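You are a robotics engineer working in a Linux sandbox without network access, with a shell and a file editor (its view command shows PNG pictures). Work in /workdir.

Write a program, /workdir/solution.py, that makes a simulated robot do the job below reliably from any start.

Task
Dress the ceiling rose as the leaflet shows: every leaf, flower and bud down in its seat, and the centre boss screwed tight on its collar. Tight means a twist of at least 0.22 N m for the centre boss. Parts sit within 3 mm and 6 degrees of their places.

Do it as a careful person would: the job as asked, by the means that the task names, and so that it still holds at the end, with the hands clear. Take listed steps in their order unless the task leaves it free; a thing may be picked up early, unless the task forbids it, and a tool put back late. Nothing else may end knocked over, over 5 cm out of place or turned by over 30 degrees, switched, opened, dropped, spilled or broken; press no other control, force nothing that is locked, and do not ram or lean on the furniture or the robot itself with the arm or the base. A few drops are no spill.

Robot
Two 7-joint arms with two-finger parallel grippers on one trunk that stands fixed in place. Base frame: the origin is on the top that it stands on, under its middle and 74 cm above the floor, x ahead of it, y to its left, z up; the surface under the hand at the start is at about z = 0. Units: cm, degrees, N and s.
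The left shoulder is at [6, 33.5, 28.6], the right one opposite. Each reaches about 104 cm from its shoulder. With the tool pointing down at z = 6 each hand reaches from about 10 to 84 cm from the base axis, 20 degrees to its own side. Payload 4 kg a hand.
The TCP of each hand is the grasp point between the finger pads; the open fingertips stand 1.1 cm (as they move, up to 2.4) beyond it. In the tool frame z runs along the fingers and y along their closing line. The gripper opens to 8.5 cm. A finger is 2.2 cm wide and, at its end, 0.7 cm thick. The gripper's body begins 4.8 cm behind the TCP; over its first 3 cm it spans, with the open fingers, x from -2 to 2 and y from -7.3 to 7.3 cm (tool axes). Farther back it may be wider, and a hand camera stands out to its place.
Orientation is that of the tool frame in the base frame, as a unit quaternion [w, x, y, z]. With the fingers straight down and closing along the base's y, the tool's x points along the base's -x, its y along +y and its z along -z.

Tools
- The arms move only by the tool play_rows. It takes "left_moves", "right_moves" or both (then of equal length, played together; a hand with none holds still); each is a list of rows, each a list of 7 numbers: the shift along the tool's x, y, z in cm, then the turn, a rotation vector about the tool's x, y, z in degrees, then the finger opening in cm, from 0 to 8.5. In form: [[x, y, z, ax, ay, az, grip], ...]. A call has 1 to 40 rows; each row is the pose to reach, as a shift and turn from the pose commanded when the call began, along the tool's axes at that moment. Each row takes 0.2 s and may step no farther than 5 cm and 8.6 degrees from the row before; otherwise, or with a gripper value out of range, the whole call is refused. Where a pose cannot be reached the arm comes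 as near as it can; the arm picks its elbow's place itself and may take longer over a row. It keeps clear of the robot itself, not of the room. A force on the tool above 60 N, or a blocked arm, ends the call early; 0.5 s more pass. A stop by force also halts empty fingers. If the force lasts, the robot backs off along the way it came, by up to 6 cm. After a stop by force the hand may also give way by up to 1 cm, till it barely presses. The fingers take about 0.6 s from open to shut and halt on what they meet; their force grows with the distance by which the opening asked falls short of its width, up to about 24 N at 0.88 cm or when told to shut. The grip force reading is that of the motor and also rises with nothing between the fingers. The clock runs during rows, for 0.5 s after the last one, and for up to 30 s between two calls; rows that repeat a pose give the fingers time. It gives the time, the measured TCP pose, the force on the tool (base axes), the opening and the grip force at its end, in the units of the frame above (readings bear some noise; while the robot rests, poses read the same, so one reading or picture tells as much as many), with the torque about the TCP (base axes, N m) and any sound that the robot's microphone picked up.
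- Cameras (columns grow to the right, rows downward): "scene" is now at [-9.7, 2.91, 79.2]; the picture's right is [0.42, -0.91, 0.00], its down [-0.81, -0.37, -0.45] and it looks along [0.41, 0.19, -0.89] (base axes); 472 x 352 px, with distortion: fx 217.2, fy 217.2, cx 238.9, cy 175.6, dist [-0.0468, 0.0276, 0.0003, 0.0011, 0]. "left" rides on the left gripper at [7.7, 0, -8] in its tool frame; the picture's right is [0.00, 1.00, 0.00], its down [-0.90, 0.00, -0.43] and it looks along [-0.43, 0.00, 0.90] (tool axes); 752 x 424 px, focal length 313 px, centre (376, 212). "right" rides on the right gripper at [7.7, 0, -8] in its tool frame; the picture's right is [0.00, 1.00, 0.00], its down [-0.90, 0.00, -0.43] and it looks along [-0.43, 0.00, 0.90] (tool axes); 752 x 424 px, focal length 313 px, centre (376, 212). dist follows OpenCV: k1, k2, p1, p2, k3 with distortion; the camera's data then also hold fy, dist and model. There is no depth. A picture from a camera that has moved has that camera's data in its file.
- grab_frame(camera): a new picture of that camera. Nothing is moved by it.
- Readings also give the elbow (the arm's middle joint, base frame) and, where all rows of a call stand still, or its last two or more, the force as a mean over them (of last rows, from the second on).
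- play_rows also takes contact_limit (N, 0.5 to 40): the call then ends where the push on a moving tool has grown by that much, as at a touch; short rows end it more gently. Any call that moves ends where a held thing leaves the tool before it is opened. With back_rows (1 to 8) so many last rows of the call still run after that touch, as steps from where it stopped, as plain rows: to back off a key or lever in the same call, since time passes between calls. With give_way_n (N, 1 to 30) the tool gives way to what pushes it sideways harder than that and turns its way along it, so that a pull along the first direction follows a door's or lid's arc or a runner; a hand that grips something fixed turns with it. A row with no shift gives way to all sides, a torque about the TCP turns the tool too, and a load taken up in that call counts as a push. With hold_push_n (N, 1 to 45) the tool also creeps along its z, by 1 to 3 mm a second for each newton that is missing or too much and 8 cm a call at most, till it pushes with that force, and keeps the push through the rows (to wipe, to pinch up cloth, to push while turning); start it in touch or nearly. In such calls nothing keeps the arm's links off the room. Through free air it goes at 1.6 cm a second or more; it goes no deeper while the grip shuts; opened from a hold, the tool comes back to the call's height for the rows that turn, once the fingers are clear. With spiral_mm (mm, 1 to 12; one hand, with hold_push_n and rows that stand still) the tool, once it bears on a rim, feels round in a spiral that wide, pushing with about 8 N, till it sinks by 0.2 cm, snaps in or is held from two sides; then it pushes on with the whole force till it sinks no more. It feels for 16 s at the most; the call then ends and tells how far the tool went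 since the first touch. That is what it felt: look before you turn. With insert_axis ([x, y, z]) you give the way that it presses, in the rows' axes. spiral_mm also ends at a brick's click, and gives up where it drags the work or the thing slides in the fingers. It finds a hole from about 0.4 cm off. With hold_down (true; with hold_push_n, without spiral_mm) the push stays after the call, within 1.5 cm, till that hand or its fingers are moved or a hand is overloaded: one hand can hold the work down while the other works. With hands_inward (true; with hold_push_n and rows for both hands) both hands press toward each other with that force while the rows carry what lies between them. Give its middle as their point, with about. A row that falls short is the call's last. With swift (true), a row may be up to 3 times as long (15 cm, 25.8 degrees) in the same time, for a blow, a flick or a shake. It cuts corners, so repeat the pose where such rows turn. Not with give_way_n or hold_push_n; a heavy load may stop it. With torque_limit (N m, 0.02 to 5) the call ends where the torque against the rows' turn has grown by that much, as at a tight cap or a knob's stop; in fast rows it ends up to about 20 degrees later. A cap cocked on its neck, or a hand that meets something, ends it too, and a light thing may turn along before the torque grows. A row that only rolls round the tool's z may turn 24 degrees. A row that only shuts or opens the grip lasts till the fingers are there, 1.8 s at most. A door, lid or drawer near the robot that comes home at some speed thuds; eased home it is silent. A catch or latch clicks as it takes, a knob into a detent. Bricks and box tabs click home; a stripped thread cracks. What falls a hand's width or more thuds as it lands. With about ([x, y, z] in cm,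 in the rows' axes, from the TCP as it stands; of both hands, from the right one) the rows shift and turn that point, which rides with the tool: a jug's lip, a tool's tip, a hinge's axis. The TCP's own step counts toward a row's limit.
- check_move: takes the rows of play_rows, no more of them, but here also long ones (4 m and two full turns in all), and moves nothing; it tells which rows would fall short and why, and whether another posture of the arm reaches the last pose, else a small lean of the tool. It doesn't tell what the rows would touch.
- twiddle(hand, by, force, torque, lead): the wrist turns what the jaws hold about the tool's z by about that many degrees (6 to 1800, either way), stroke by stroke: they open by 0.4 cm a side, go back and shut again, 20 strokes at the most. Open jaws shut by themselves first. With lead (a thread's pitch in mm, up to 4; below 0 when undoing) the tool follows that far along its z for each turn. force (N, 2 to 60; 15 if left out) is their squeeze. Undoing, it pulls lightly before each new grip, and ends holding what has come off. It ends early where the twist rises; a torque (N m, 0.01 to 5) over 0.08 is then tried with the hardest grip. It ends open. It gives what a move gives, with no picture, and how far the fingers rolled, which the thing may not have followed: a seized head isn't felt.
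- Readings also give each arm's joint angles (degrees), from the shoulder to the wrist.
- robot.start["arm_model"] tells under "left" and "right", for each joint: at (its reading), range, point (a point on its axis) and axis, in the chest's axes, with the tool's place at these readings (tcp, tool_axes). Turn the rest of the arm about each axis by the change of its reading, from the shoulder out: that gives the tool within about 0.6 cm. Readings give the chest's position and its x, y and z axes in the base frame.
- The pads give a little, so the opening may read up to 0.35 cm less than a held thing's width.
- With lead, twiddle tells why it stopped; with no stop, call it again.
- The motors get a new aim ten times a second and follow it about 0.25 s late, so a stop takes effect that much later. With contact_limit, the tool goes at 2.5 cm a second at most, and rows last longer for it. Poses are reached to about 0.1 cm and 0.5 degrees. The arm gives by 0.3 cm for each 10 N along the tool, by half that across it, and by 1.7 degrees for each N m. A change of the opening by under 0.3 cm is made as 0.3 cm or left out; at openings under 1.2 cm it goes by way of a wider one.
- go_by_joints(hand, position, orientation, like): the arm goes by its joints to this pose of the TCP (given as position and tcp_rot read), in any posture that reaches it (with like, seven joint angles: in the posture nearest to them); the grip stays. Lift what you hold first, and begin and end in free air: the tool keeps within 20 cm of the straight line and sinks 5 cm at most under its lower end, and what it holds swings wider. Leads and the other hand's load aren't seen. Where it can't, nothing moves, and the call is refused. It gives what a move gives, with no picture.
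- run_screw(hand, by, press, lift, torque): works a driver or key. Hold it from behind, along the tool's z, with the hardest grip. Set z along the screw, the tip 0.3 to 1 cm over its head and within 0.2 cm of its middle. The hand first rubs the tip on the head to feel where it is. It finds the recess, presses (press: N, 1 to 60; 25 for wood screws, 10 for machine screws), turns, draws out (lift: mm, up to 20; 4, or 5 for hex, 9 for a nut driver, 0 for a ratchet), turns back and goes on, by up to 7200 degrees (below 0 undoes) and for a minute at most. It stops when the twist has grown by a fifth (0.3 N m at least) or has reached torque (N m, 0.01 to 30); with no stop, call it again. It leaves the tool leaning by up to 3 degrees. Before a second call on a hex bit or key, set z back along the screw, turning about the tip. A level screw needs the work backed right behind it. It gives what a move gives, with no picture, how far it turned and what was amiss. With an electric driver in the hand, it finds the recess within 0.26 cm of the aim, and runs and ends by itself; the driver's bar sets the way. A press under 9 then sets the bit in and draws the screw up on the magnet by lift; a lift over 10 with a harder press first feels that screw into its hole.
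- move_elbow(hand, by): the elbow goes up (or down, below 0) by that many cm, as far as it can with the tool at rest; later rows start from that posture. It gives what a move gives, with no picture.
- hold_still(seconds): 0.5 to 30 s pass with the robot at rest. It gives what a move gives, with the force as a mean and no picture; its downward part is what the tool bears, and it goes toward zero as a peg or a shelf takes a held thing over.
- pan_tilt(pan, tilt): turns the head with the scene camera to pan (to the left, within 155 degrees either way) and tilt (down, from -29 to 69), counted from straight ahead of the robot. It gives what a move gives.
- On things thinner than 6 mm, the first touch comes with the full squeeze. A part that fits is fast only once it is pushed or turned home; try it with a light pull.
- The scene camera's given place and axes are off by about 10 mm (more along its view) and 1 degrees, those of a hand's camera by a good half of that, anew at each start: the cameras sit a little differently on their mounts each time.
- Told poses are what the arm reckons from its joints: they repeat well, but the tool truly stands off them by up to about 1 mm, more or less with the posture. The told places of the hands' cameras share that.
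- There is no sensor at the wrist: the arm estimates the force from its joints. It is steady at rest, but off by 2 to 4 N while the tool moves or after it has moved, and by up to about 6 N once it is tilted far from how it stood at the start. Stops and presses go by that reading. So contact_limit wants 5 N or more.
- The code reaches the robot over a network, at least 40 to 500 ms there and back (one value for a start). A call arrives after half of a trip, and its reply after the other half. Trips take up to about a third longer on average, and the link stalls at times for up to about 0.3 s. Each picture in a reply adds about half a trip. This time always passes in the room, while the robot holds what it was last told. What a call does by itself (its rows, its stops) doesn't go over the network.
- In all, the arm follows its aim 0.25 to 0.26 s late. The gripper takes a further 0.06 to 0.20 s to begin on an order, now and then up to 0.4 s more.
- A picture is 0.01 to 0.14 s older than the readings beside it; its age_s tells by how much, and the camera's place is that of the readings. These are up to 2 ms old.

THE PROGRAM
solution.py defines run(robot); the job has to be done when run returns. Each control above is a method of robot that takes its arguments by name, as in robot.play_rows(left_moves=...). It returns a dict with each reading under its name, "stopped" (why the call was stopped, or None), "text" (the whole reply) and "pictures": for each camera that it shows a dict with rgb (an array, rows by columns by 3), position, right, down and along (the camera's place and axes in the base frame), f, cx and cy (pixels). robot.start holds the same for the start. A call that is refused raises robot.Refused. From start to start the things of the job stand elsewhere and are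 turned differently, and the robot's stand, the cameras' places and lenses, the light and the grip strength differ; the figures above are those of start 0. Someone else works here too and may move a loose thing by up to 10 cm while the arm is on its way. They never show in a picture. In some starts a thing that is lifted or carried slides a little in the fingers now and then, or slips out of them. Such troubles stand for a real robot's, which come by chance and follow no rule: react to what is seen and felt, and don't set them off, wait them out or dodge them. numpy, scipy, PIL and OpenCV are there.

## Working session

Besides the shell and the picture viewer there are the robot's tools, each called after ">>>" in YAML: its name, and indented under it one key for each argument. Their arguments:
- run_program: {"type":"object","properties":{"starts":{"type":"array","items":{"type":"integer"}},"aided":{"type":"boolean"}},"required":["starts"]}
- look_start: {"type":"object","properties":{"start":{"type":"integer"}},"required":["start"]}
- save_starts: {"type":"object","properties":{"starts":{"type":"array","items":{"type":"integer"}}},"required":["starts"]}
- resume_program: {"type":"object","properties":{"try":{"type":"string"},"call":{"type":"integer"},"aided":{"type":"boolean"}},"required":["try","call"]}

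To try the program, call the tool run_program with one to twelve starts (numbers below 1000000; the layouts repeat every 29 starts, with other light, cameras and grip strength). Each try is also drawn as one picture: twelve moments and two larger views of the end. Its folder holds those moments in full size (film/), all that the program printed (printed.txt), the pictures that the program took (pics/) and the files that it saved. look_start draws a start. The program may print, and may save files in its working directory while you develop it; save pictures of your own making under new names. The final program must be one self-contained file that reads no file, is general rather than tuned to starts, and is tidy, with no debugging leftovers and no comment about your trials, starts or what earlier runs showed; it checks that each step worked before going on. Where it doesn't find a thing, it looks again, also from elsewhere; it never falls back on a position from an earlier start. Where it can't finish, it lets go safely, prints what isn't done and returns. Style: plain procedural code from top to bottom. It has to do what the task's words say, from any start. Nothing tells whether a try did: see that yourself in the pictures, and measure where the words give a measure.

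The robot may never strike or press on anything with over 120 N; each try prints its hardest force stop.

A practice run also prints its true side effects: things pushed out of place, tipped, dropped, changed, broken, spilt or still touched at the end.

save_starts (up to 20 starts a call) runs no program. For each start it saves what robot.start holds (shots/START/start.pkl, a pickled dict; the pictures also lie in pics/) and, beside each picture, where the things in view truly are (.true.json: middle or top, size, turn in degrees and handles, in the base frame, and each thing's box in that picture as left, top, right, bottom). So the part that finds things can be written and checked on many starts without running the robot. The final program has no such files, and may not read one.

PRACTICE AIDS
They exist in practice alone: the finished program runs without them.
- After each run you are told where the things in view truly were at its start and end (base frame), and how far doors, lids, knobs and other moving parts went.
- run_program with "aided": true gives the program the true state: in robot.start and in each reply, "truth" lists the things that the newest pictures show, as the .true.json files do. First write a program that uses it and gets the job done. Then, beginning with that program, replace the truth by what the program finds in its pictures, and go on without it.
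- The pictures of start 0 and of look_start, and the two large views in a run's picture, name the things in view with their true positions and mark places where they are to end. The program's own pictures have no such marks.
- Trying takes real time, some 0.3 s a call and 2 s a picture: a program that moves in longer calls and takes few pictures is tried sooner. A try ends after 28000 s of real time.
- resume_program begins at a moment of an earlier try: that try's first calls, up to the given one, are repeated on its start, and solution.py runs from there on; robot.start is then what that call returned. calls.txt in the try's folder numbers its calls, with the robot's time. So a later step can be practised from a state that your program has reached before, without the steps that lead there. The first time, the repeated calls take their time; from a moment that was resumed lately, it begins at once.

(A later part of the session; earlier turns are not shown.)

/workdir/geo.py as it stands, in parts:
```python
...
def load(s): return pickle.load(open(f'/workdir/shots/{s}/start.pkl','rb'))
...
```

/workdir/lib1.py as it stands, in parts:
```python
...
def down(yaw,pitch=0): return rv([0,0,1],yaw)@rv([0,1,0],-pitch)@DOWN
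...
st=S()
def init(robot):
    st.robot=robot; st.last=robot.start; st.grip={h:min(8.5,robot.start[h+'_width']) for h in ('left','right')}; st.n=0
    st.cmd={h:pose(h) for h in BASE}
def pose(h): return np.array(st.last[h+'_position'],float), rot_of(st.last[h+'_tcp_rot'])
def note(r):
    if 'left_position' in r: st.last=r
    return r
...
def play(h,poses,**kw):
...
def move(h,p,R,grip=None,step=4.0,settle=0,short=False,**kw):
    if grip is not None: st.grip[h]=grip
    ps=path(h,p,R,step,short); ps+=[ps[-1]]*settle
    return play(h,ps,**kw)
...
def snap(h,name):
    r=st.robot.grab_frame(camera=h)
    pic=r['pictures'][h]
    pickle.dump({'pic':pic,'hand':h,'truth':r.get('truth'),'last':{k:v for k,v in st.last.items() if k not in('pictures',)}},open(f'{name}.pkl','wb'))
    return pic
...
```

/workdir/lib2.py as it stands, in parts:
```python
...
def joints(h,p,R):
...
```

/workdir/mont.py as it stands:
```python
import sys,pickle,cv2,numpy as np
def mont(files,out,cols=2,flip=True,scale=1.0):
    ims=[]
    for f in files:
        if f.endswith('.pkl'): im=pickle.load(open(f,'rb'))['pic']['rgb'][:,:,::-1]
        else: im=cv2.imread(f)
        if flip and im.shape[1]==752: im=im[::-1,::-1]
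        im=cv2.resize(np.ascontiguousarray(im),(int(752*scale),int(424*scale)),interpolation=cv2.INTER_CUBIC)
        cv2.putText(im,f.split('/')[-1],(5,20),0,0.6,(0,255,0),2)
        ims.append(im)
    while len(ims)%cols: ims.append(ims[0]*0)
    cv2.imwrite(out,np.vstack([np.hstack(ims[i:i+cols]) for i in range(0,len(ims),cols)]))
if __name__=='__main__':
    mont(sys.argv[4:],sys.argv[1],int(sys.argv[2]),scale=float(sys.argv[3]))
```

View /workdir/v/a.png

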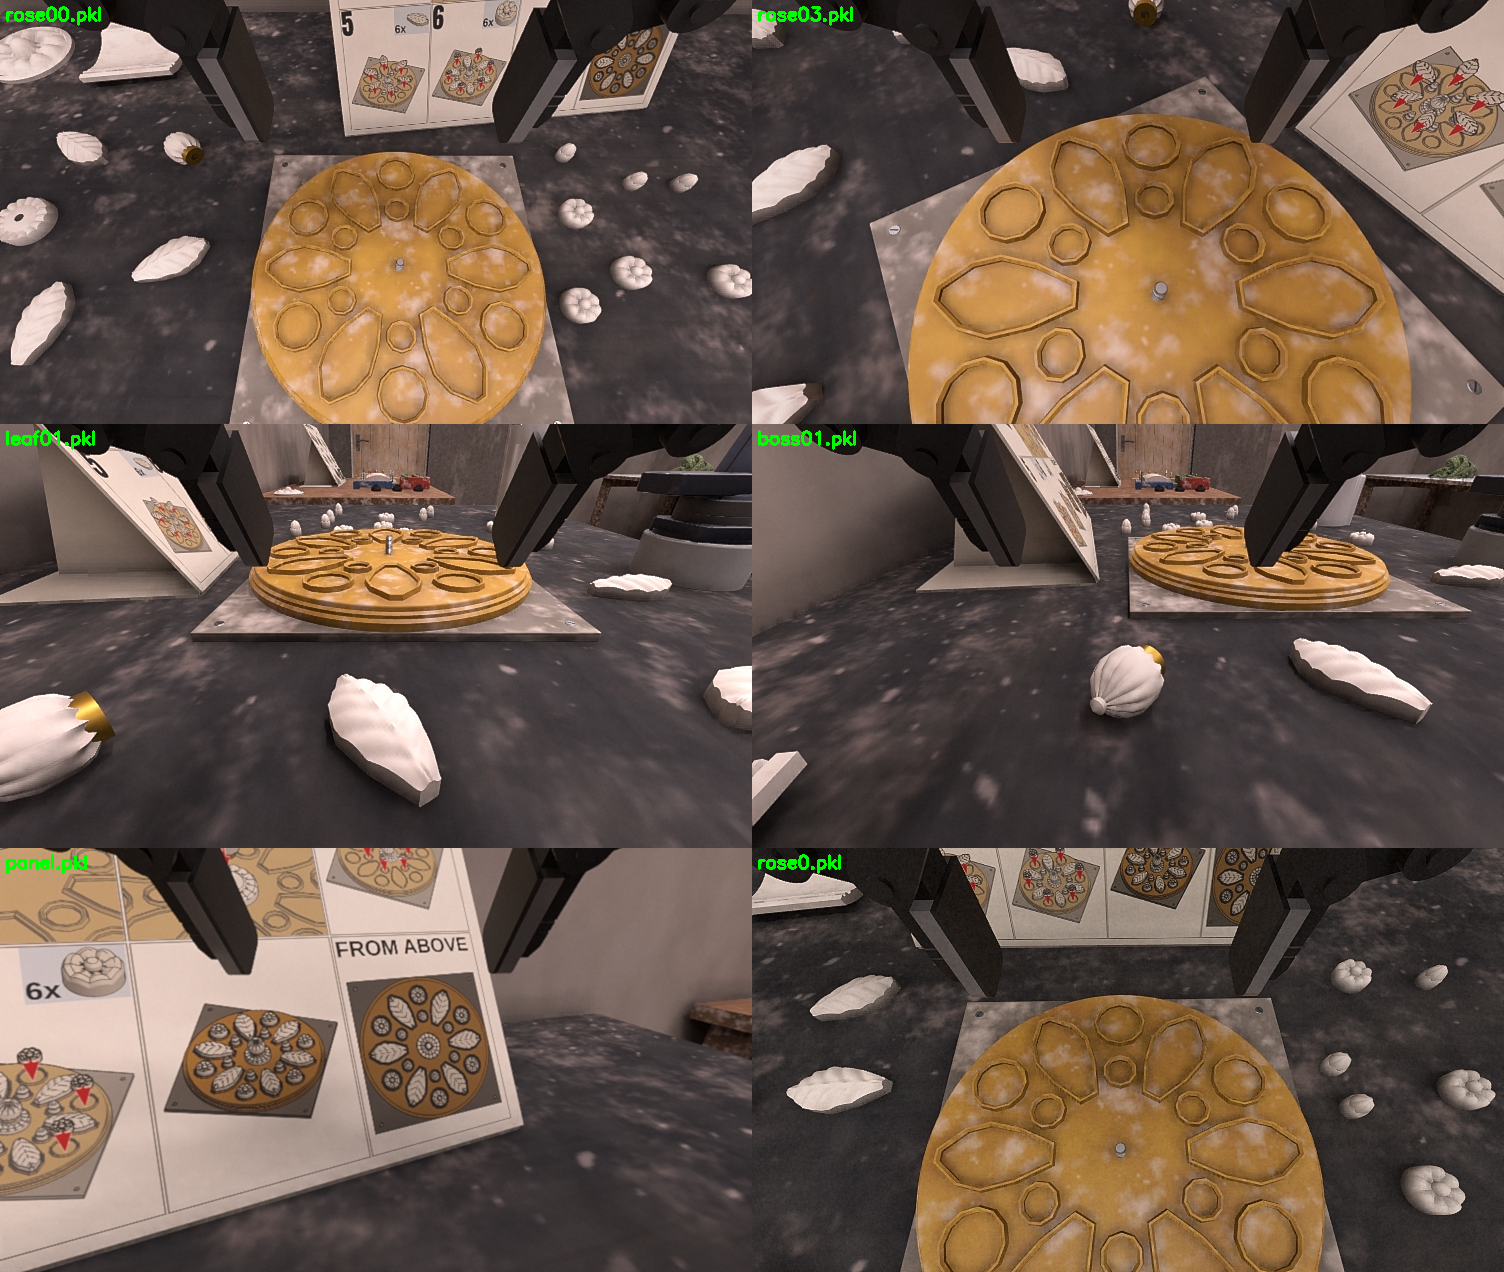

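```bash
cd /workdir; python3 - <<'E'
import json,glob
for f in glob.glob('shots/11/pics/*scene*.true.json'):
    d=json.load(open(f))
    for t in (d if isinstance(d,list) else d.get('things',d)): print(t)
E
cat runs/007_start11/printed.txt | tail -30 | cut -c1-600
```

```text
{'name': 'plaster leaf', 'centre': [10.2, 5.5, 1.0], 'size': [7.6, 4.0, 2.0], 'yaw': -179.0, 'tilt': 0, 'foot_top_z': [0.0, 2.0], 'box': [214, 210, 226, 235]}
{'name': 'plaster flower', 'centre': [34.0, -24.7, 1.0], 'size': [3.4, 3.4, 2.0], 'yaw': -86.0, 'tilt': 0, 'foot_top_z': [0.0, 2.0], 'box': [305, 155, 316, 165]}
{'name': 'plaster bud', 'centre': [22.7, -42.2, 1.3], 'size': [1.8, 1.8, 2.6], 'yaw': -118.0, 'tilt': 0, 'foot_top_z': [0.0, 2.6], 'box': [361, 189, 368, 195]}
{'name': 'plaster leaf', 'centre': [29.1, 34.9, 1.0], 'size': [7.6, 4.0, 2.0], 'yaw': -6.0, 'tilt': 0, 'foot_top_z': [0.0, 2.0], 'box': [134, 155, 147, 176]}
{'name': 'plaster flower', 'centre': [33.1, -34.8, 1.0], 'size': [3.4, 3.4, 2.0], 'yaw': -62.0, 'tilt': 0, 'foot_top_z': [0.0, 2.0], 'box': [334, 158, 345, 168]}
{'name': 'plaster bud', 'centre': [24.9, -37.9, 1.3], 'size': [1.8, 1.8, 2.6], 'yaw': -61.0, 'tilt': 0, 'foot_top_z': [0.0, 2.6], 'box': [348, 181, 354, 188]}
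{'name': 'plaster flower', 'centre': [40.9, -20.7, 1.0], 'size': [3.4, 3.4, 2.0], 'yaw': -159.0, 'tilt': 0, 'foot_top_z': [0.0, 2.0], 'box': [293, 137, 303, 147]}
{'name': 'plaster bud', 'centre': [45.1, -28.9, 1.3], 'size': [1.8, 1.8, 2.6], 'yaw': -14.0, 'tilt': 0, 'foot_top_z': [0.0, 2.6], 'box': [317, 130, 322, 137]}
{'name': 'plaster leaf', 'centre': [35.4, 24.1, 1.0], 'size': [7.6, 4.0, 2.0], 'yaw': -59.0, 'tilt': 0, 'foot_top_z': [0.0, 2.0], 'box': [163, 144, 184, 157]}
{'name': 'plaster flower', 'centre': [13.1, -25.6, 1.0], 'size': [3.4, 3.4, 2.0], 'yaw': -146.0, 'tilt': 0, 'foot_top_z': [0.0, 2.0], 'box': [313, 212, 324, 224]}
{'name': 'plaster bud', 'centre': [44.9, -34.7, 1.3], 'size': [1.8, 1.8, 2.6], 'yaw': -173.0, 'tilt': 0, 'foot_top_z': [0.0, 2.6], 'box': [331, 132, 338, 138]}
{'name': 'plaster leaf', 'centre': [50.1, 39.6, 1.0], 'size': [7.6, 4.0, 2.0], 'yaw': -120.0, 'tilt': 0, 'foot_top_z': [0.0, 2.0], 'box': [131, 111, 148, 122]}
{'name': 'plaster flower', 'centre': [30.7, -18.3, 1.0], 'size': [3.4, 3.4, 2.0], 'yaw': 156.0, 'tilt': 0, 'foot_top_z': [0.0, 2.0], 'box': [288, 162, 298, 172]}
{'name': 'plaster bud', 'centre': [49.3, -21.7, 1.3], 'size': [1.8, 1.8, 2.6], 'yaw': -106.0, 'tilt': 0, 'foot_top_z': [0.0, 2.6], 'box': [296, 120, 302, 127]}
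{'name': 'plaster leaf', 'centre': [14.3, 21.7, 1.0], 'size': [7.6, 4.0, 2.0], 'yaw': 23.0, 'tilt': 0, 'foot_top_z': [0.0, 2.0], 'box': [164, 196, 177, 219]}
{'name': 'plaster flower', 'centre': [10.5, -13.0, 1.0], 'size': [3.4, 3.4, 2.0], 'yaw': -39.0, 'tilt': 0, 'foot_top_z': [0.0, 2.0], 'box': [274, 219, 285, 230]}
right_ft_force: [-0.3, 1.8, -3.3]
right_ft_torque: [0.22, 0.06, -0.14]
right_width: 8.51
right_grasp_force: 0.0
right_joint angles: [-8.5, 18.7, 0.7, 128.8, -59.4, 61.7, -37.0]
right_elbow: [19.29, -35.51, 68.39]
chest position: [0.0, 0.01, 28.58]
chest axes: [[1.0, 0.0, 0.0], [0.0, 1.0, 0.0], [0.0, 0.0, 1.0]]
head pan, tilt: [3.5, 66.0]
t: 238.7
left_position: [36.02, 10.02, 13.99]
left_tcp_rot: [0.0, 0.001, 1.0, -0.001]
left_ft_force: [2.1, -0.2, 0.5]
left_ft_torque: [0.06, 0.31, -0.1]
left_width: 1.79
left_grasp_force: 0.0
left_joint angles: [23.3, 23.6, -18.3, 113.2, 10.2, 44.6, 132.6]
left_elbow: [21.6, 26.88, 67.2]
left hand out of reach, approached as far as the arm can: row 1
right_position: [35.99, -13.98, 22.03]
right_tcp_rot: [-0.298, 0.642, -0.64, -0.299]
right_ft_force: [-0.2, 1.8, -3.3]
right_ft_torque: [0.21, 0.06, -0.16]
right_width: 8.51
right_grasp_force: 0.1
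right_joint angles: [-8.5, 18.7, 0.7, 128.8, -59.4, 61.7, -37.0]
right_elbow: [19.29, -35.51, 68.39]
chest position: [0.0, 0.01, 28.58]
chest axes: [[1.0, 0.0, 0.0], [0.0, 1.0, 0.0], [0.0, 0.0, 1.0]]
head pan, tilt: [3.5, 66.0]
```

```bash
cd /workdir; cat > lib3.py <<'E'
def tip(w):
    s=w/11.4-0.091
    return 1.1+5.7*(np.sqrt(1-s*s)-0.759)
def rep(h,tag,r=None):
    l=st.last
    print(f"{tag}: t={l['t']} p={l[h+'_position']} w={l[h+'_width']} gf={l[h+'_grasp_force']} F={l[h+'_ft_force']} T={l[h+'_ft_torque']} stop={l['stopped']}",{k:v for k,v in l.items() if not k.startswith(('left_','right_','chest','head','t','pictures','stopped')) and 'allow' not in k})
def go(h,p,R=None,**kw):
    return move(h,p,st.cmd[h][1] if R is None else R,short=True,**kw)
def grip(h,w):
    st.grip[h]=w; return play(h,[st.cmd[h]]*3)
def things(h,name=None):
    r=st.robot.grab_frame(camera=h)
    if name: pickle.dump({'pic':r['pictures'][h],'hand':h,'truth':r.get('truth'),'last':{k:v for k,v in st.last.items() if k not in('pictures',)}},open(f'{name}.pkl','wb'))
    return r.get('truth')
def near(h,name,xy):
    T=things(h,name)
    if not T: return
    t=min(T,key=lambda t:np.hypot(t['centre'][0]-xy[0],t['centre'][1]-xy[1])); print('   truth',name,t['name'],t['centre'],t['yaw'],t['tilt'])
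E
cat > ex1.py <<'E'
def run(robot):
    init(robot)
    C=np.array([34.1,0.0])
    joints('right',[30,-45,25],down(0))
    h='left'
    joints(h,[42,33,12],down(-60)); 
    grip(h,0); go(h,[42,33,3.2]); 
    go(h,[42,33,1.5],step=0.1,contact_limit=5); rep(h,'touch0'); print(st.last['text'])
    go(h,[42,33,8]); 
    # collar
    c=[40.13,42.03]
    grip(h,7.5)
    joints(h,[*c,10],down(0)); snap(h,'c0')
    go(h,[*c,tip(5.6)+0.3],settle=2); snap(h,'c1')
    grip(h,0); rep(h,'collar grip'); snap(h,'c2')
    go(h,[*c,12]); rep(h,'lift'); snap(h,'c3')
    joints(h,[*C,12],down(0)); rep(h,'over')
    z=2.5+tip(5.6)+0.3
    go(h,[*C,z+3],settle=2); snap(h,'c4')
    go(h,[*C,z-0.3],step=0.2,contact_limit=6); rep(h,'down'); print(z,st.last['text']); snap(h,'c5')
    grip(h,7); go(h,[*C,12]); snap(h,'c6')
    # boss
    u=np.array([np.cos(np.radians(54)),np.sin(np.radians(54)),0]); foot=np.array([48.08,24.27,1.8])
    mid=foot+2.2*u
    R=down(54+180,30)
    grip(h,6)
    p=mid+[0,0,0.9]+0.5*u
    joints(h,p+[0,0,10],R); snap(h,'b0')
    go(h,p,settle=2,contact_limit=8); rep(h,'at boss'); snap(h,'b1')
    grip(h,0); rep(h,'boss grip'); snap(h,'b2')
    off=R.T@(foot-p)
    go(h,p+[0,0,10]); rep(h,'lift'); snap(h,'b3')
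    S=np.array([40,42,0.])
    R2=down(40,-60)
    print('axis',R2@R.T@u)
    p2=S-R2@off; print(p2)
    joints(h,p2+[0,0,10],R2); snap(h,'b4')
    go(h,p2+[0,0,1],settle=2); snap(h,'b5')
    go(h,p2+[0,0,-0.3],step=0.1,contact_limit=5); rep(h,'stand'); snap(h,'b6')
    grip(h,6); snap(h,'b7'); go(h,p2+[0,0,10]); snap(h,'b8')
    joints(h,S+[0,0,12],down(0)); snap(h,'b9')
    joints(h,S+[0,0,12],down(-90)); snap(h,'b10')
E
cat lib1.py lib2.py lib3.py ex1.py | python3 -c "
import sys,re
s=sys.stdin.read(); open('solution.py','w').write(s)"; grep -n "^def run" solution.py
```

```text
140:def run(robot):
```

>>> run_program:
  starts: [11]
  aided: true

```text
start 11: the program ran to its end; ended at 132 s after 46 calls; force stops 0; side effects: none; picture: runs/008_start11/film.png
truly, at the start (base frame, cm): plaster leaf middle [10.2, 5.5, 1.0], turned -179.0 degrees; plaster flower middle [34.0, -24.7, 1.0], turned -86.0 degrees; plaster bud middle [22.7, -42.2, 1.3], turned -118.0 degrees; plaster leaf middle [29.1, 34.9, 1.0], turned -6.0 degrees; plaster flower middle [33.1, -34.8, 1.0], turned -62.0 degrees; plaster bud middle [24.9, -37.9, 1.3], turned -61.0 degrees; plaster flower middle [40.9, -20.7, 1.0], turned -159.0 degrees; plaster bud middle [45.1, -28.9, 1.3], turned -14.0 degrees; plaster leaf middle [35.4, 24.1, 1.0], turned -59.0 degrees; plaster flower middle [13.1, -25.6, 1.0], turned -146.0 degrees; plaster bud middle [44.9, -34.7, 1.3], turned -173.0 degrees; plaster leaf middle [50.1, 39.6, 1.0], turned -120.0 degrees; plaster flower middle [30.7, -18.3, 1.0], turned 156.0 degrees; plaster bud middle [49.3, -21.7, 1.3], turned -106.0 degrees; plaster leaf middle [14.3, 21.7, 1.0], turned 23.0 degrees; plaster flower middle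 [10.5, -13.0, 1.0], turned -39.0 degrees
truly, at the end (base frame, cm): plaster leaf middle [10.2, 5.5, 1.0], turned -179.0 degrees; plaster flower middle [34.0, -24.7, 1.0], turned -86.0 degrees; plaster bud middle [22.7, -42.2, 1.3], turned -118.0 degrees; plaster leaf middle [29.1, 34.9, 1.0], turned -6.0 degrees; plaster flower middle [33.1, -34.8, 1.0], turned -62.0 degrees; plaster bud middle [24.9, -37.9, 1.3], turned -61.0 degrees; plaster leaf middle [13.0, 44.0, 1.0], turned -64.0 degrees; plaster flower middle [40.9, -20.7, 1.0], turned -159.0 degrees; plaster bud middle [45.1, -28.9, 1.3], turned -14.0 degrees; plaster leaf middle [35.4, 24.1, 1.0], turned -59.0 degrees; plaster flower middle [13.1, -25.6, 1.0], turned -146.0 degrees; plaster bud middle [44.9, -34.7, 1.3], turned -173.0 degrees; plaster leaf middle [50.1, 39.6, 1.0], turned -120.0 degrees; plaster flower middle [30.7, -18.3, 1.0], turned 156.0 degrees; plaster bud middle [49.3, -21.7, 1.3], turned -106.0 degrees; plaster leaf middle [14.3, 21.7, 1.0], turned 23.0 degrees
ool changed by as much as was asked; the commanded pose now lies on the row's line, as far along as the tool got {}
4.797268733155524 t: 66.3
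left_position: [34.16, -0.06, 4.93]
left_tcp_rot: [0.0, -0.001, 1.0, -0.001]
left_ft_force: [0.6, 1.0, 0.9]
left_ft_torque: [-0.18, 0.15, 0.0]
left_width: 5.57
left_grasp_force: 23.0
left_joint angles: [49.2, 37.7, -0.3, 108.1, 0.1, 34.1, 130.5]
left_elbow: [23.19, 13.91, 61.91]
right_position: [30.0, -44.99, 25.04]
right_tcp_rot: [0.002, 0.0, 1.0, 0.001]
right_ft_force: [0.2, 1.2, 0.0]
right_ft_torque: [-0.18, 0.01, -0.09]
right_width: 8.51
right_grasp_force: 0.1
right_joint angles: [-121.3, -5.7, -86.0, 117.7, -6.6, 62.8, -141.7]
right_elbow: [7.51, -28.31, 70.4]
left joints allow a turn about the tool's z of: [100.0, -360.0]
chest position: [0.0, 0.01, 28.58]
chest axes: [[1.0, 0.0, 0.0], [0.0, 1.0, 0.0], [0.0, 0.0, 1.0]]
head pan, tilt: [3.5, 66.0]
stopped in row 17 (left hand): the force on the tool changed by as much as was asked; the commanded pose now lies on the row's line, as far along as the tool got
  joints [ -6.  43.   0.  86. -23.  73. -37.] [-6.5, 43.0, 0.2, 86.1, -22.7, 73.6, -36.2] dt 9.2 None [-0.03 -0.02  0.01] [-0.13 -0.03 -0.26]
at boss: t=85.5 p=[49.68, 26.45, 2.69] w=5.99 gf=0.1 F=[0.4, 0.0, -0.4] T=[-0.17, -0.1, 0.05] stop=None {}
boss grip: t=87.4 p=[49.69, 26.46, 2.71] w=3.44 gf=23.0 F=[0.4, 0.4, -0.8] T=[-0.26, -0.11, 0.13] stop=None {}
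lift: t=89.0 p=[49.68, 26.5, 12.73] w=3.44 gf=23.0 F=[0.6, 1.0, -0.7] T=[-0.33, -0.03, -0.04] stop=None {}
axis [-9.23625101e-18 -4.85000177e-16  1.00000000e+00]
[40.68944    42.57850885  2.7       ]
  joints [-36.  64. -22.  68.  -2. 107. 155.] [-36.8, 64.7, -23.3, 67.0, -0.8, 107.3, 154.7] dt 12.0 None [ 0.01  0.06 -0.03] [ 0.31 -0.09  0.24]
STOPPED stopped in row 14 (left hand): the force on the tool changed by as much as was asked; the commanded pose now lies on the row's line, as far along as the tool got []
stand: t=106.7 p=[40.68, 42.58, 2.69] w=3.44 gf=22.9 F=[-0.2, 1.2, -0.5] T=[-0.55, -0.19, 0.3] stop=stopped in row 14 (left hand): the force on the tool changed by as much as was asked; the commanded pose now lies on the row's line, as far along as the tool got {}
  joints [   3.   23.   24.  120.  -15.   40. -150.] [5.6, 23.1, 26.9, 120.3, -15.9, 40.2, -148.3] dt 16.3 None [ 0.02 -0.05  0.08] [-0.11  0.23  0.  ]
  joints [-15.  22.   0. 120.   0.  38. -75.] [-13.2, 21.9, 2.3, 119.7, -1.2, 38.5, -73.9] dt 4.8 None [0.04 0.03 0.  ] [0.08 0.08 0.16]
```

```bash
cd /workdir; R=runs/008_start11; head -50 $R/printed.txt | cut -c1-250; python3 mont.py v/a.png 3 0.8 $R/c{0,1,2,3,4,5,6}.pkl $R/b{0,1,2,3,4,5,6,7,8,9,10}.pkl
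```

```text
  joints [-110.   -7.  -76.  119.   -8.   63. -143.] [-121.3, -5.7, -86.1, 117.7, -6.6, 62.8, -141.8] dt 15.1 None [0.   0.01 0.03] [ 0.   -0.23  0.  ]
  joints [  -0.   23.    0.  118.    0.   39. -120.] [2.5, 22.5, 3.5, 118.6, -2.3, 38.8, -117.2] dt 13.5 None [-0.01 -0.04 -0.02] [-0.11 -0.2  -0.26]
STOPPED stopped in row 11 (left hand): the force on the tool changed by as much as was asked; the commanded pose now lies on the row's line, as far along as the tool got []
touch0: t=34.8 p=[41.98, 33.0, 2.44] w=0.0 gf=18.4 F=[0.5, 0.6, 0.5] T=[-0.16, 0.05, -0.04] stop=stopped in row 11 (left hand): the force on the tool changed by as much as was asked; the commanded pose now lies on the row's line, as far along as the 
t: 34.8
left_position: [41.98, 33.0, 2.44]
left_tcp_rot: [0.001, 0.502, 0.865, 0.0]
left_ft_force: [0.5, 0.6, 0.5]
left_ft_torque: [-0.16, 0.05, -0.04]
left_width: 0.0
left_grasp_force: 18.4
left_joint angles: [1.0, 35.8, 1.7, 123.2, -3.1, 21.0, -116.5]
left_elbow: [30.62, 33.1, 62.71]
right_position: [30.0, -44.99, 25.04]
right_tcp_rot: [0.002, 0.0, 1.0, 0.001]
right_ft_force: [0.2, 1.2, 0.0]
right_ft_torque: [-0.21, 0.02, -0.1]
right_width: 8.51
right_grasp_force: 0.1
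right_joint angles: [-121.2, -5.7, -86.0, 117.7, -6.6, 62.8, -141.7]
right_elbow: [7.5, -28.28, 70.38]
left joints allow a turn about the tool's z of: [360.0, -120.0]
chest position: [0.0, 0.01, 28.58]
chest axes: [[1.0, 0.0, 0.0], [0.0, 1.0, 0.0], [0.0, 0.0, 1.0]]
head pan, tilt: [3.5, 66.0]
stopped in row 11 (left hand): the force on the tool changed by as much as was asked; the commanded pose now lies on the row's line, as far along as the tool got
  joints [   2.   26.   22.  121.  -16.   36. -149.] [2.1, 25.4, 22.6, 121.2, -16.1, 36.3, -148.5] dt 2.4 None [0.07 0.02 0.06] [0.   0.23 0.11]
collar grip: t=43.7 p=[40.09, 42.02, 2.3] w=5.57 gf=22.9 F=[0.7, 2.1, 0.9] T=[-0.31, -0.02, -0.16] stop=None {}
lift: t=45.3 p=[40.07, 42.04, 12.04] w=5.57 gf=22.5 F=[0.5, 1.8, -0.4] T=[-0.32, 0.03, -0.07] stop=None {}
  joints [ 50.  30.   0. 105.   0.  45. 130.] [49.2, 30.1, -0.4, 104.5, 0.3, 45.6, 130.2] dt 15.1 None [-0.01 -0.03 -0.04] [0.23 0.11 0.11]
over: t=60.4 p=[34.09, -0.03, 11.96] w=5.57 gf=23.2 F=[2.4, 0.7, -0.2] T=[-0.15, 0.29, -0.11] stop=None {}
STOPPED stopped in row 17 (left hand): the force on the tool changed by as much as was asked; the commanded pose now lies on the row's line, as far along as the tool got []
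down: t=66.3 p=[34.16, -0.06, 4.93] w=5.57 gf=23.0 F=[0.6, 1.0, 0.9] T=[-0.18, 0.15, 0.0] stop=stopped in row 17 (left hand): the force on the tool changed by as much as was asked; the commanded pose now lies on the row's line, as far along as the to
4.797268733155524 t: 66.3
left_position: [34.16, -0.06, 4.93]
left_tcp_rot: [0.0, -0.001, 1.0, -0.001]
left_ft_force: [0.6, 1.0, 0.9]
left_ft_torque: [-0.18, 0.15, 0.0]
left_width: 5.57
left_grasp_force: 23.0
left_joint angles: [49.2, 37.7, -0.3, 108.1, 0.1, 34.1, 130.5]
left_elbow: [23.19, 13.91, 61.91]
right_position: [30.0, -44.99, 25.04]
right_tcp_rot: [0.002, 0.0, 1.0, 0.001]
right_ft_force: [0.2, 1.2, 0.0]
right_ft_torque: [-0.18, 0.01, -0.09]
right_width: 8.51
right_grasp_force: 0.1
right_joint angles: [-121.3, -5.7, -86.0, 117.7, -6.6, 62.8, -141.7]
right_elbow: [7.51, -28.31, 70.4]
```

View /workdir/v/a.png

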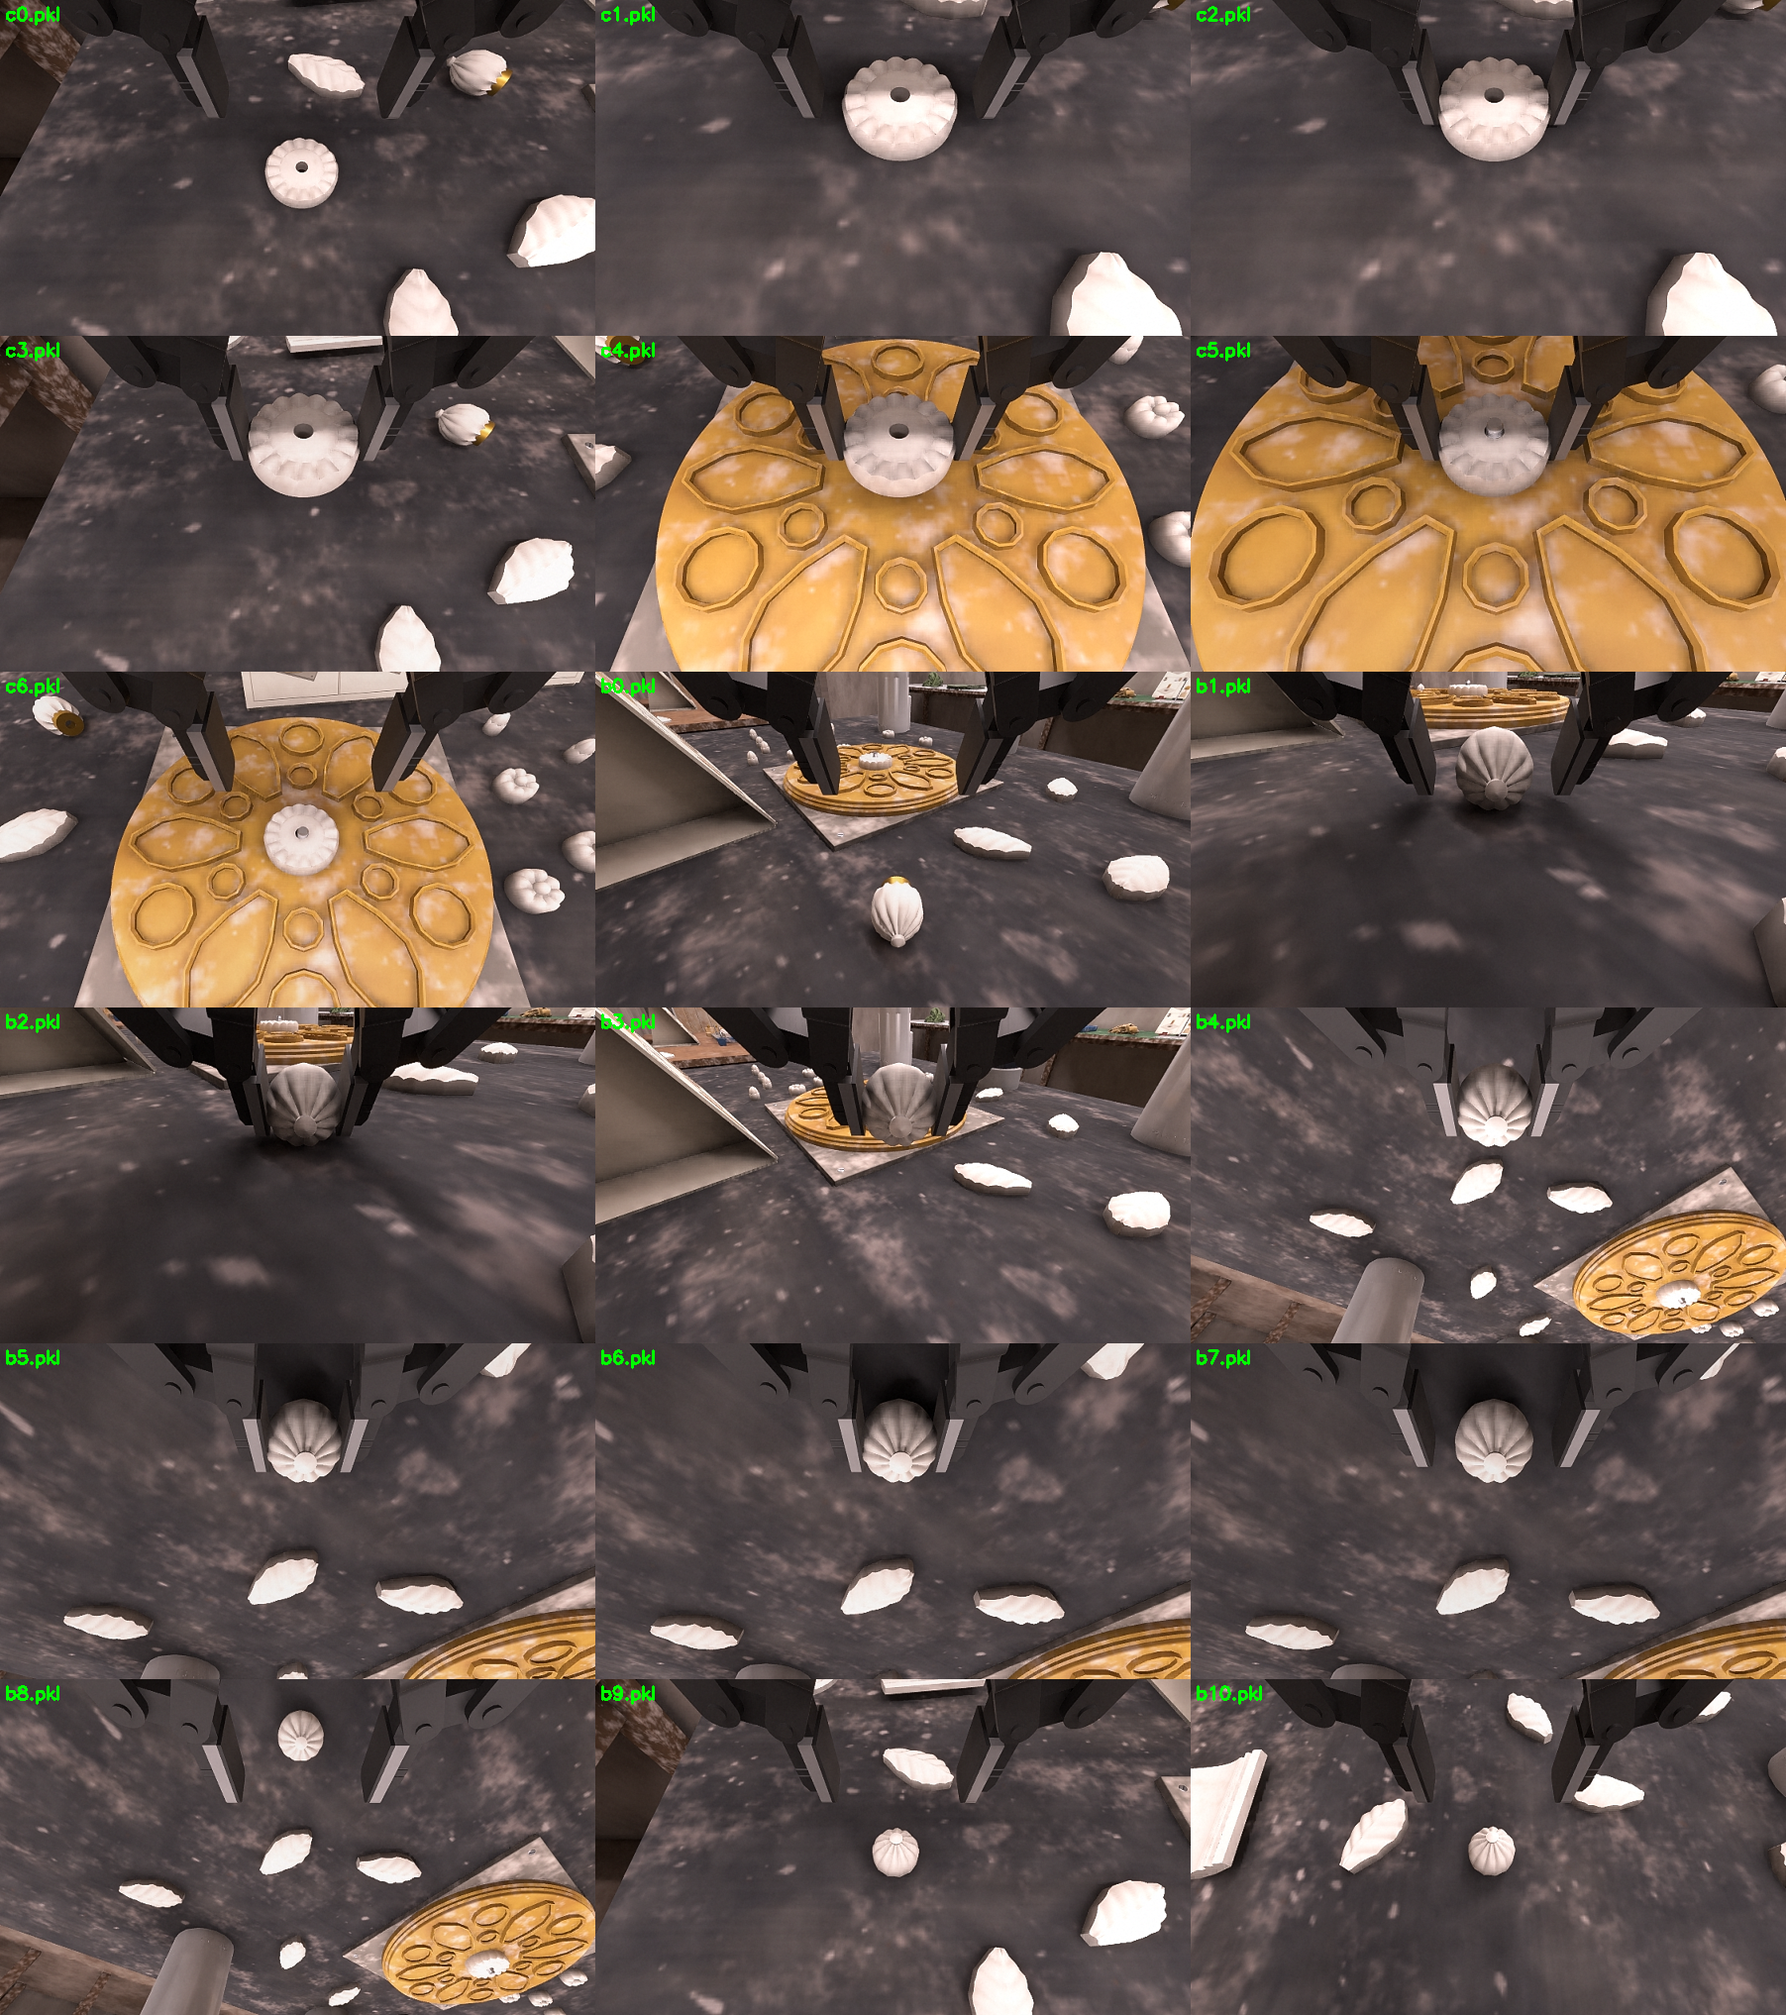

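```bash
cd /workdir; tail -5 runs/008_start11/calls.txt | cut -c1-200; cat > ex2.py <<'E'
def run(robot):
    init(robot)
    C=np.array([34.15,-0.03]); h='left'
    S=np.array([40,42.])
    grip(h,6)
    z=1.1+tip(3.5)
    go(h,[*S,z],settle=2,contact_limit=8); snap(h,'b0')
    grip(h,0); rep(h,'grip'); snap(h,'b1')
    go(h,[*S,14]); 
    joints(h,[*C,14],down(-120)); snap(h,'b2')
    go(h,[*C,z+2.6+2.8],settle=2); snap(h,'b3')
    go(h,[*C,z+2.6+1.0],step=0.1,contact_limit=5); rep(h,'touch'); print('foot at',st.last['left_position'][2]-z); snap(h,'b4')
    r=note(robot.twiddle(hand=h,by=1500,force=15,torque=0.3,lead=1.0)); print(r['text']); snap(h,'b5')
    st.cmd[h]=pose(h); st.grip[h]=st.last['left_width']
    r=note(robot.twiddle(hand=h,by=1500,force=15,torque=0.3,lead=1.0)); print(r['text']); snap(h,'b6')
    st.cmd[h]=pose(h); st.grip[h]=6
    grip(h,6); go(h,[*C,16]); snap(h,'b7')
    joints(h,[*(C+[0,8]),14],down(-90,35)); snap(h,'b8')
E
cat lib1.py lib2.py lib3.py ex2.py > solution.py
```

```text
42 110.3 s grab_frame
43 126.5 s go_by_joints
44 126.6 s grab_frame
45 131.3 s go_by_joints
46 131.5 s grab_frame
```

>>> resume_program:
  try: "008_start11"
  call: 45
  aided: true

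```text
start 11: the program ran to its end; ended at 275 s after 21 calls; force stops 0; side effects: none; picture: runs/009_start11/film.png
truly, at the start (base frame, cm): plaster leaf middle [10.2, 5.5, 1.0], turned -179.0 degrees; plaster flower middle [34.0, -24.7, 1.0], turned -86.0 degrees; plaster bud middle [22.7, -42.2, 1.3], turned -118.0 degrees; plaster leaf middle [29.1, 34.9, 1.0], turned -6.0 degrees; plaster flower middle [33.1, -34.8, 1.0], turned -62.0 degrees; plaster bud middle [24.9, -37.9, 1.3], turned -61.0 degrees; plaster flower middle [40.9, -20.7, 1.0], turned -159.0 degrees; plaster bud middle [45.1, -28.9, 1.3], turned -14.0 degrees; plaster leaf middle [35.4, 24.1, 1.0], turned -59.0 degrees; plaster flower middle [13.1, -25.6, 1.0], turned -146.0 degrees; plaster bud middle [44.9, -34.7, 1.3], turned -173.0 degrees; plaster leaf middle [50.1, 39.6, 1.0], turned -120.0 degrees; plaster flower middle [30.7, -18.3, 1.0], turned 156.0 degrees; plaster bud middle [49.3, -21.7, 1.3], turned -106.0 degrees; plaster leaf middle [14.3, 21.7, 1.0], turned 23.0 degrees; plaster flower middle [10.5, -13.0, 1.0], turned -39.0 degrees
truly, at the end (base frame, cm): plaster leaf middle [10.2, 5.5, 1.0], turned -179.0 degrees; plaster flower middle [34.0, -24.7, 1.0], turned -86.0 degrees; plaster bud middle [22.7, -42.2, 1.3], turned -118.0 degrees; plaster leaf middle [29.1, 34.9, 1.0], turned -6.0 degrees; plaster flower middle [33.1, -34.8, 1.0], turned -62.0 degrees; plaster bud middle [24.9, -37.9, 1.3], turned -61.0 degrees; plaster flower middle [40.9, -20.7, 1.0], turned -159.0 degrees; plaster bud middle [45.1, -28.9, 1.3], turned -14.0 degrees; plaster leaf middle [35.4, 24.1, 1.0], turned -59.0 degrees; plaster flower middle [13.1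, -25.6, 1.0], turned -146.0 degrees; plaster bud middle [44.9, -34.7, 1.3], turned -173.0 degrees; plaster leaf middle [50.1, 39.6, 1.0], turned -120.0 degrees; plaster flower middle [30.7, -18.3, 1.0], turned 156.0 degrees; plaster bud middle [49.3, -21.7, 1.3], turned -106.0 degrees; plaster leaf middle [14.3, 21.7, 1.0], turned 23.0 degrees; plaster flower middle [10.5, -13.0, 1.0], turned -39.0 degrees
] T=[-0.07, -0.17, 0.02] stop=None {}
  joints [  50.   28.    0.  103.    0.   49. -110.] [49.1, 28.1, -0.5, 103.2, 0.5, 48.8, -110.1] dt 3.7 None [ 0.   -0.04  0.02] [ 0.16 -0.04  0.16]
STOPPED stopped in row 11 (left hand): the force on the tool changed by as much as was asked; the commanded pose now lies on the row's line, as far along as the tool got []
touch: t=149.1 p=[34.06, -0.1, 8.02] w=3.47 gf=21.4 F=[0.5, 1.0, 0.7] T=[-0.21, 0.1, -0.05] stop=stopped in row 11 (left hand): the force on the tool changed by as much as was asked; the commanded pose now lies on the row's line, as far along as the tool got {}
foot at 4.58087995206112
t: 215.2
left_position: [34.08, -0.08, 7.68]
left_tcp_rot: [0.006, 0.574, 0.819, -0.001]
left_ft_force: [2.3, 0.5, -0.3]
left_mean force: [2.14, 0.65, -0.73]
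left_ft_torque: [-0.17, 0.15, -0.02]
left_width: 5.15
left_grasp_force: 0.0
left_joint angles: [12.5, 52.2, -61.9, 106.3, 55.9, 57.7, 151.0]
left_elbow: [38.3, 26.71, 54.79]
right_position: [30.02, -44.99, 25.06]
right_tcp_rot: [0.002, 0.0, 1.0, 0.001]
right_ft_force: [0.2, 1.4, -0.3]
right_mean force: [0.28, 1.39, -0.22]
right_ft_torque: [-0.25, 0.02, -0.05]
right_width: 8.51
right_grasp_force: 0.1
right_joint angles: [-121.3, -5.9, -85.9, 117.7, -6.8, 62.8, -141.5]
right_elbow: [7.6, -28.18, 70.39]
chest position: [0.0, 0.01, 28.58]
chest axes: [[1.0, 0.0, 0.0], [0.0, 1.0, 0.0], [0.0, 0.0, 1.0]]
head pan, tilt: [3.5, 66.0]
fingers rolled: 1030.0
strokes: 6
t: 265.9
left_position: [34.07, -0.1, 7.55]
left_tcp_rot: [0.001, -0.519, 0.855, -0.003]
left_ft_force: [1.0, 0.0, -0.1]
left_mean force: [1.0, -0.2, -0.12]
left_ft_torque: [-0.12, 0.04, -0.19]
left_width: 5.15
left_grasp_force: 0.1
left_joint angles: [29.9, 38.5, -29.3, 106.7, 27.6, 41.5, 42.7]
left_elbow: [28.81, 20.6, 61.69]
right_position: [30.02, -44.99, 25.06]
right_tcp_rot: [0.002, 0.0, 1.0, 0.001]
right_ft_force: [0.2, 1.4, -0.5]
right_mean force: [0.24, 1.46, -0.53]
right_ft_torque: [-0.26, 0.04, -0.04]
right_width: 8.51
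right_grasp_force: 0.1
right_joint angles: [-121.3, -5.9, -85.9, 117.7, -6.8, 62.8, -141.4]
right_elbow: [7.6, -28.18, 70.39]
chest position: [0.0, 0.01, 28.58]
chest axes: [[1.0, 0.0, 0.0], [0.0, 1.0, 0.0], [0.0, 0.0, 1.0]]
head pan, tilt: [3.5, 66.0]
fingers rolled: 383.0
strokes: 5
stopped: the twist at the wrist rose to the torque asked for
  joints [ 14.  22.   0. 133. -68.  37. -44.] [13.3, 21.6, -1.1, 133.0, -68.2, 36.5, -43.4] dt 5.7 None [-0.02  0.02  0.02] [-0.23 -0.2  -0.11]
```

```bash
cd /workdir; R=runs/009_start11; head -5 $R/printed.txt | cut -c1-250; cat $R/calls.txt | tail -22; python3 mont.py v/a.png 3 0.8 $R/b{0,1,2,3,4,5,6,7,8}.pkl
```

```text
grip: t=138.9 p=[39.98, 41.92, 3.43] w=3.56 gf=23.4 F=[-0.5, 0.5, 1.7] T=[-0.07, -0.17, 0.02] stop=None {}
  joints [  50.   28.    0.  103.    0.   49. -110.] [49.1, 28.1, -0.5, 103.2, 0.5, 48.8, -110.1] dt 3.7 None [ 0.   -0.04  0.02] [ 0.16 -0.04  0.16]
STOPPED stopped in row 11 (left hand): the force on the tool changed by as much as was asked; the commanded pose now lies on the row's line, as far along as the tool got []
touch: t=149.1 p=[34.06, -0.1, 8.02] w=3.47 gf=21.4 F=[0.5, 1.0, 0.7] T=[-0.21, 0.1, -0.05] stop=stopped in row 11 (left hand): the force on the tool changed by as much as was asked; the commanded pose now lies on the row's line, as far along as the 
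foot at 4.58087995206112
45 131.3 s go_by_joints
46 132.6 s play_rows
47 137.1 s play_rows
48 137.2 s grab_frame
49 138.9 s play_rows
50 139.1 s grab_frame
51 140.6 s play_rows
52 144.3 s go_by_joints
53 144.4 s grab_frame
54 146.0 s play_rows
55 146.1 s grab_frame
56 149.1 s play_rows
57 149.3 s grab_frame
58 215.2 s twiddle
59 215.4 s grab_frame
60 265.9 s twiddle
61 266.1 s grab_frame
62 267.6 s play_rows
63 268.8 s play_rows
64 269.0 s grab_frame
65 274.5 s go_by_joints
66 274.7 s grab_frame
```

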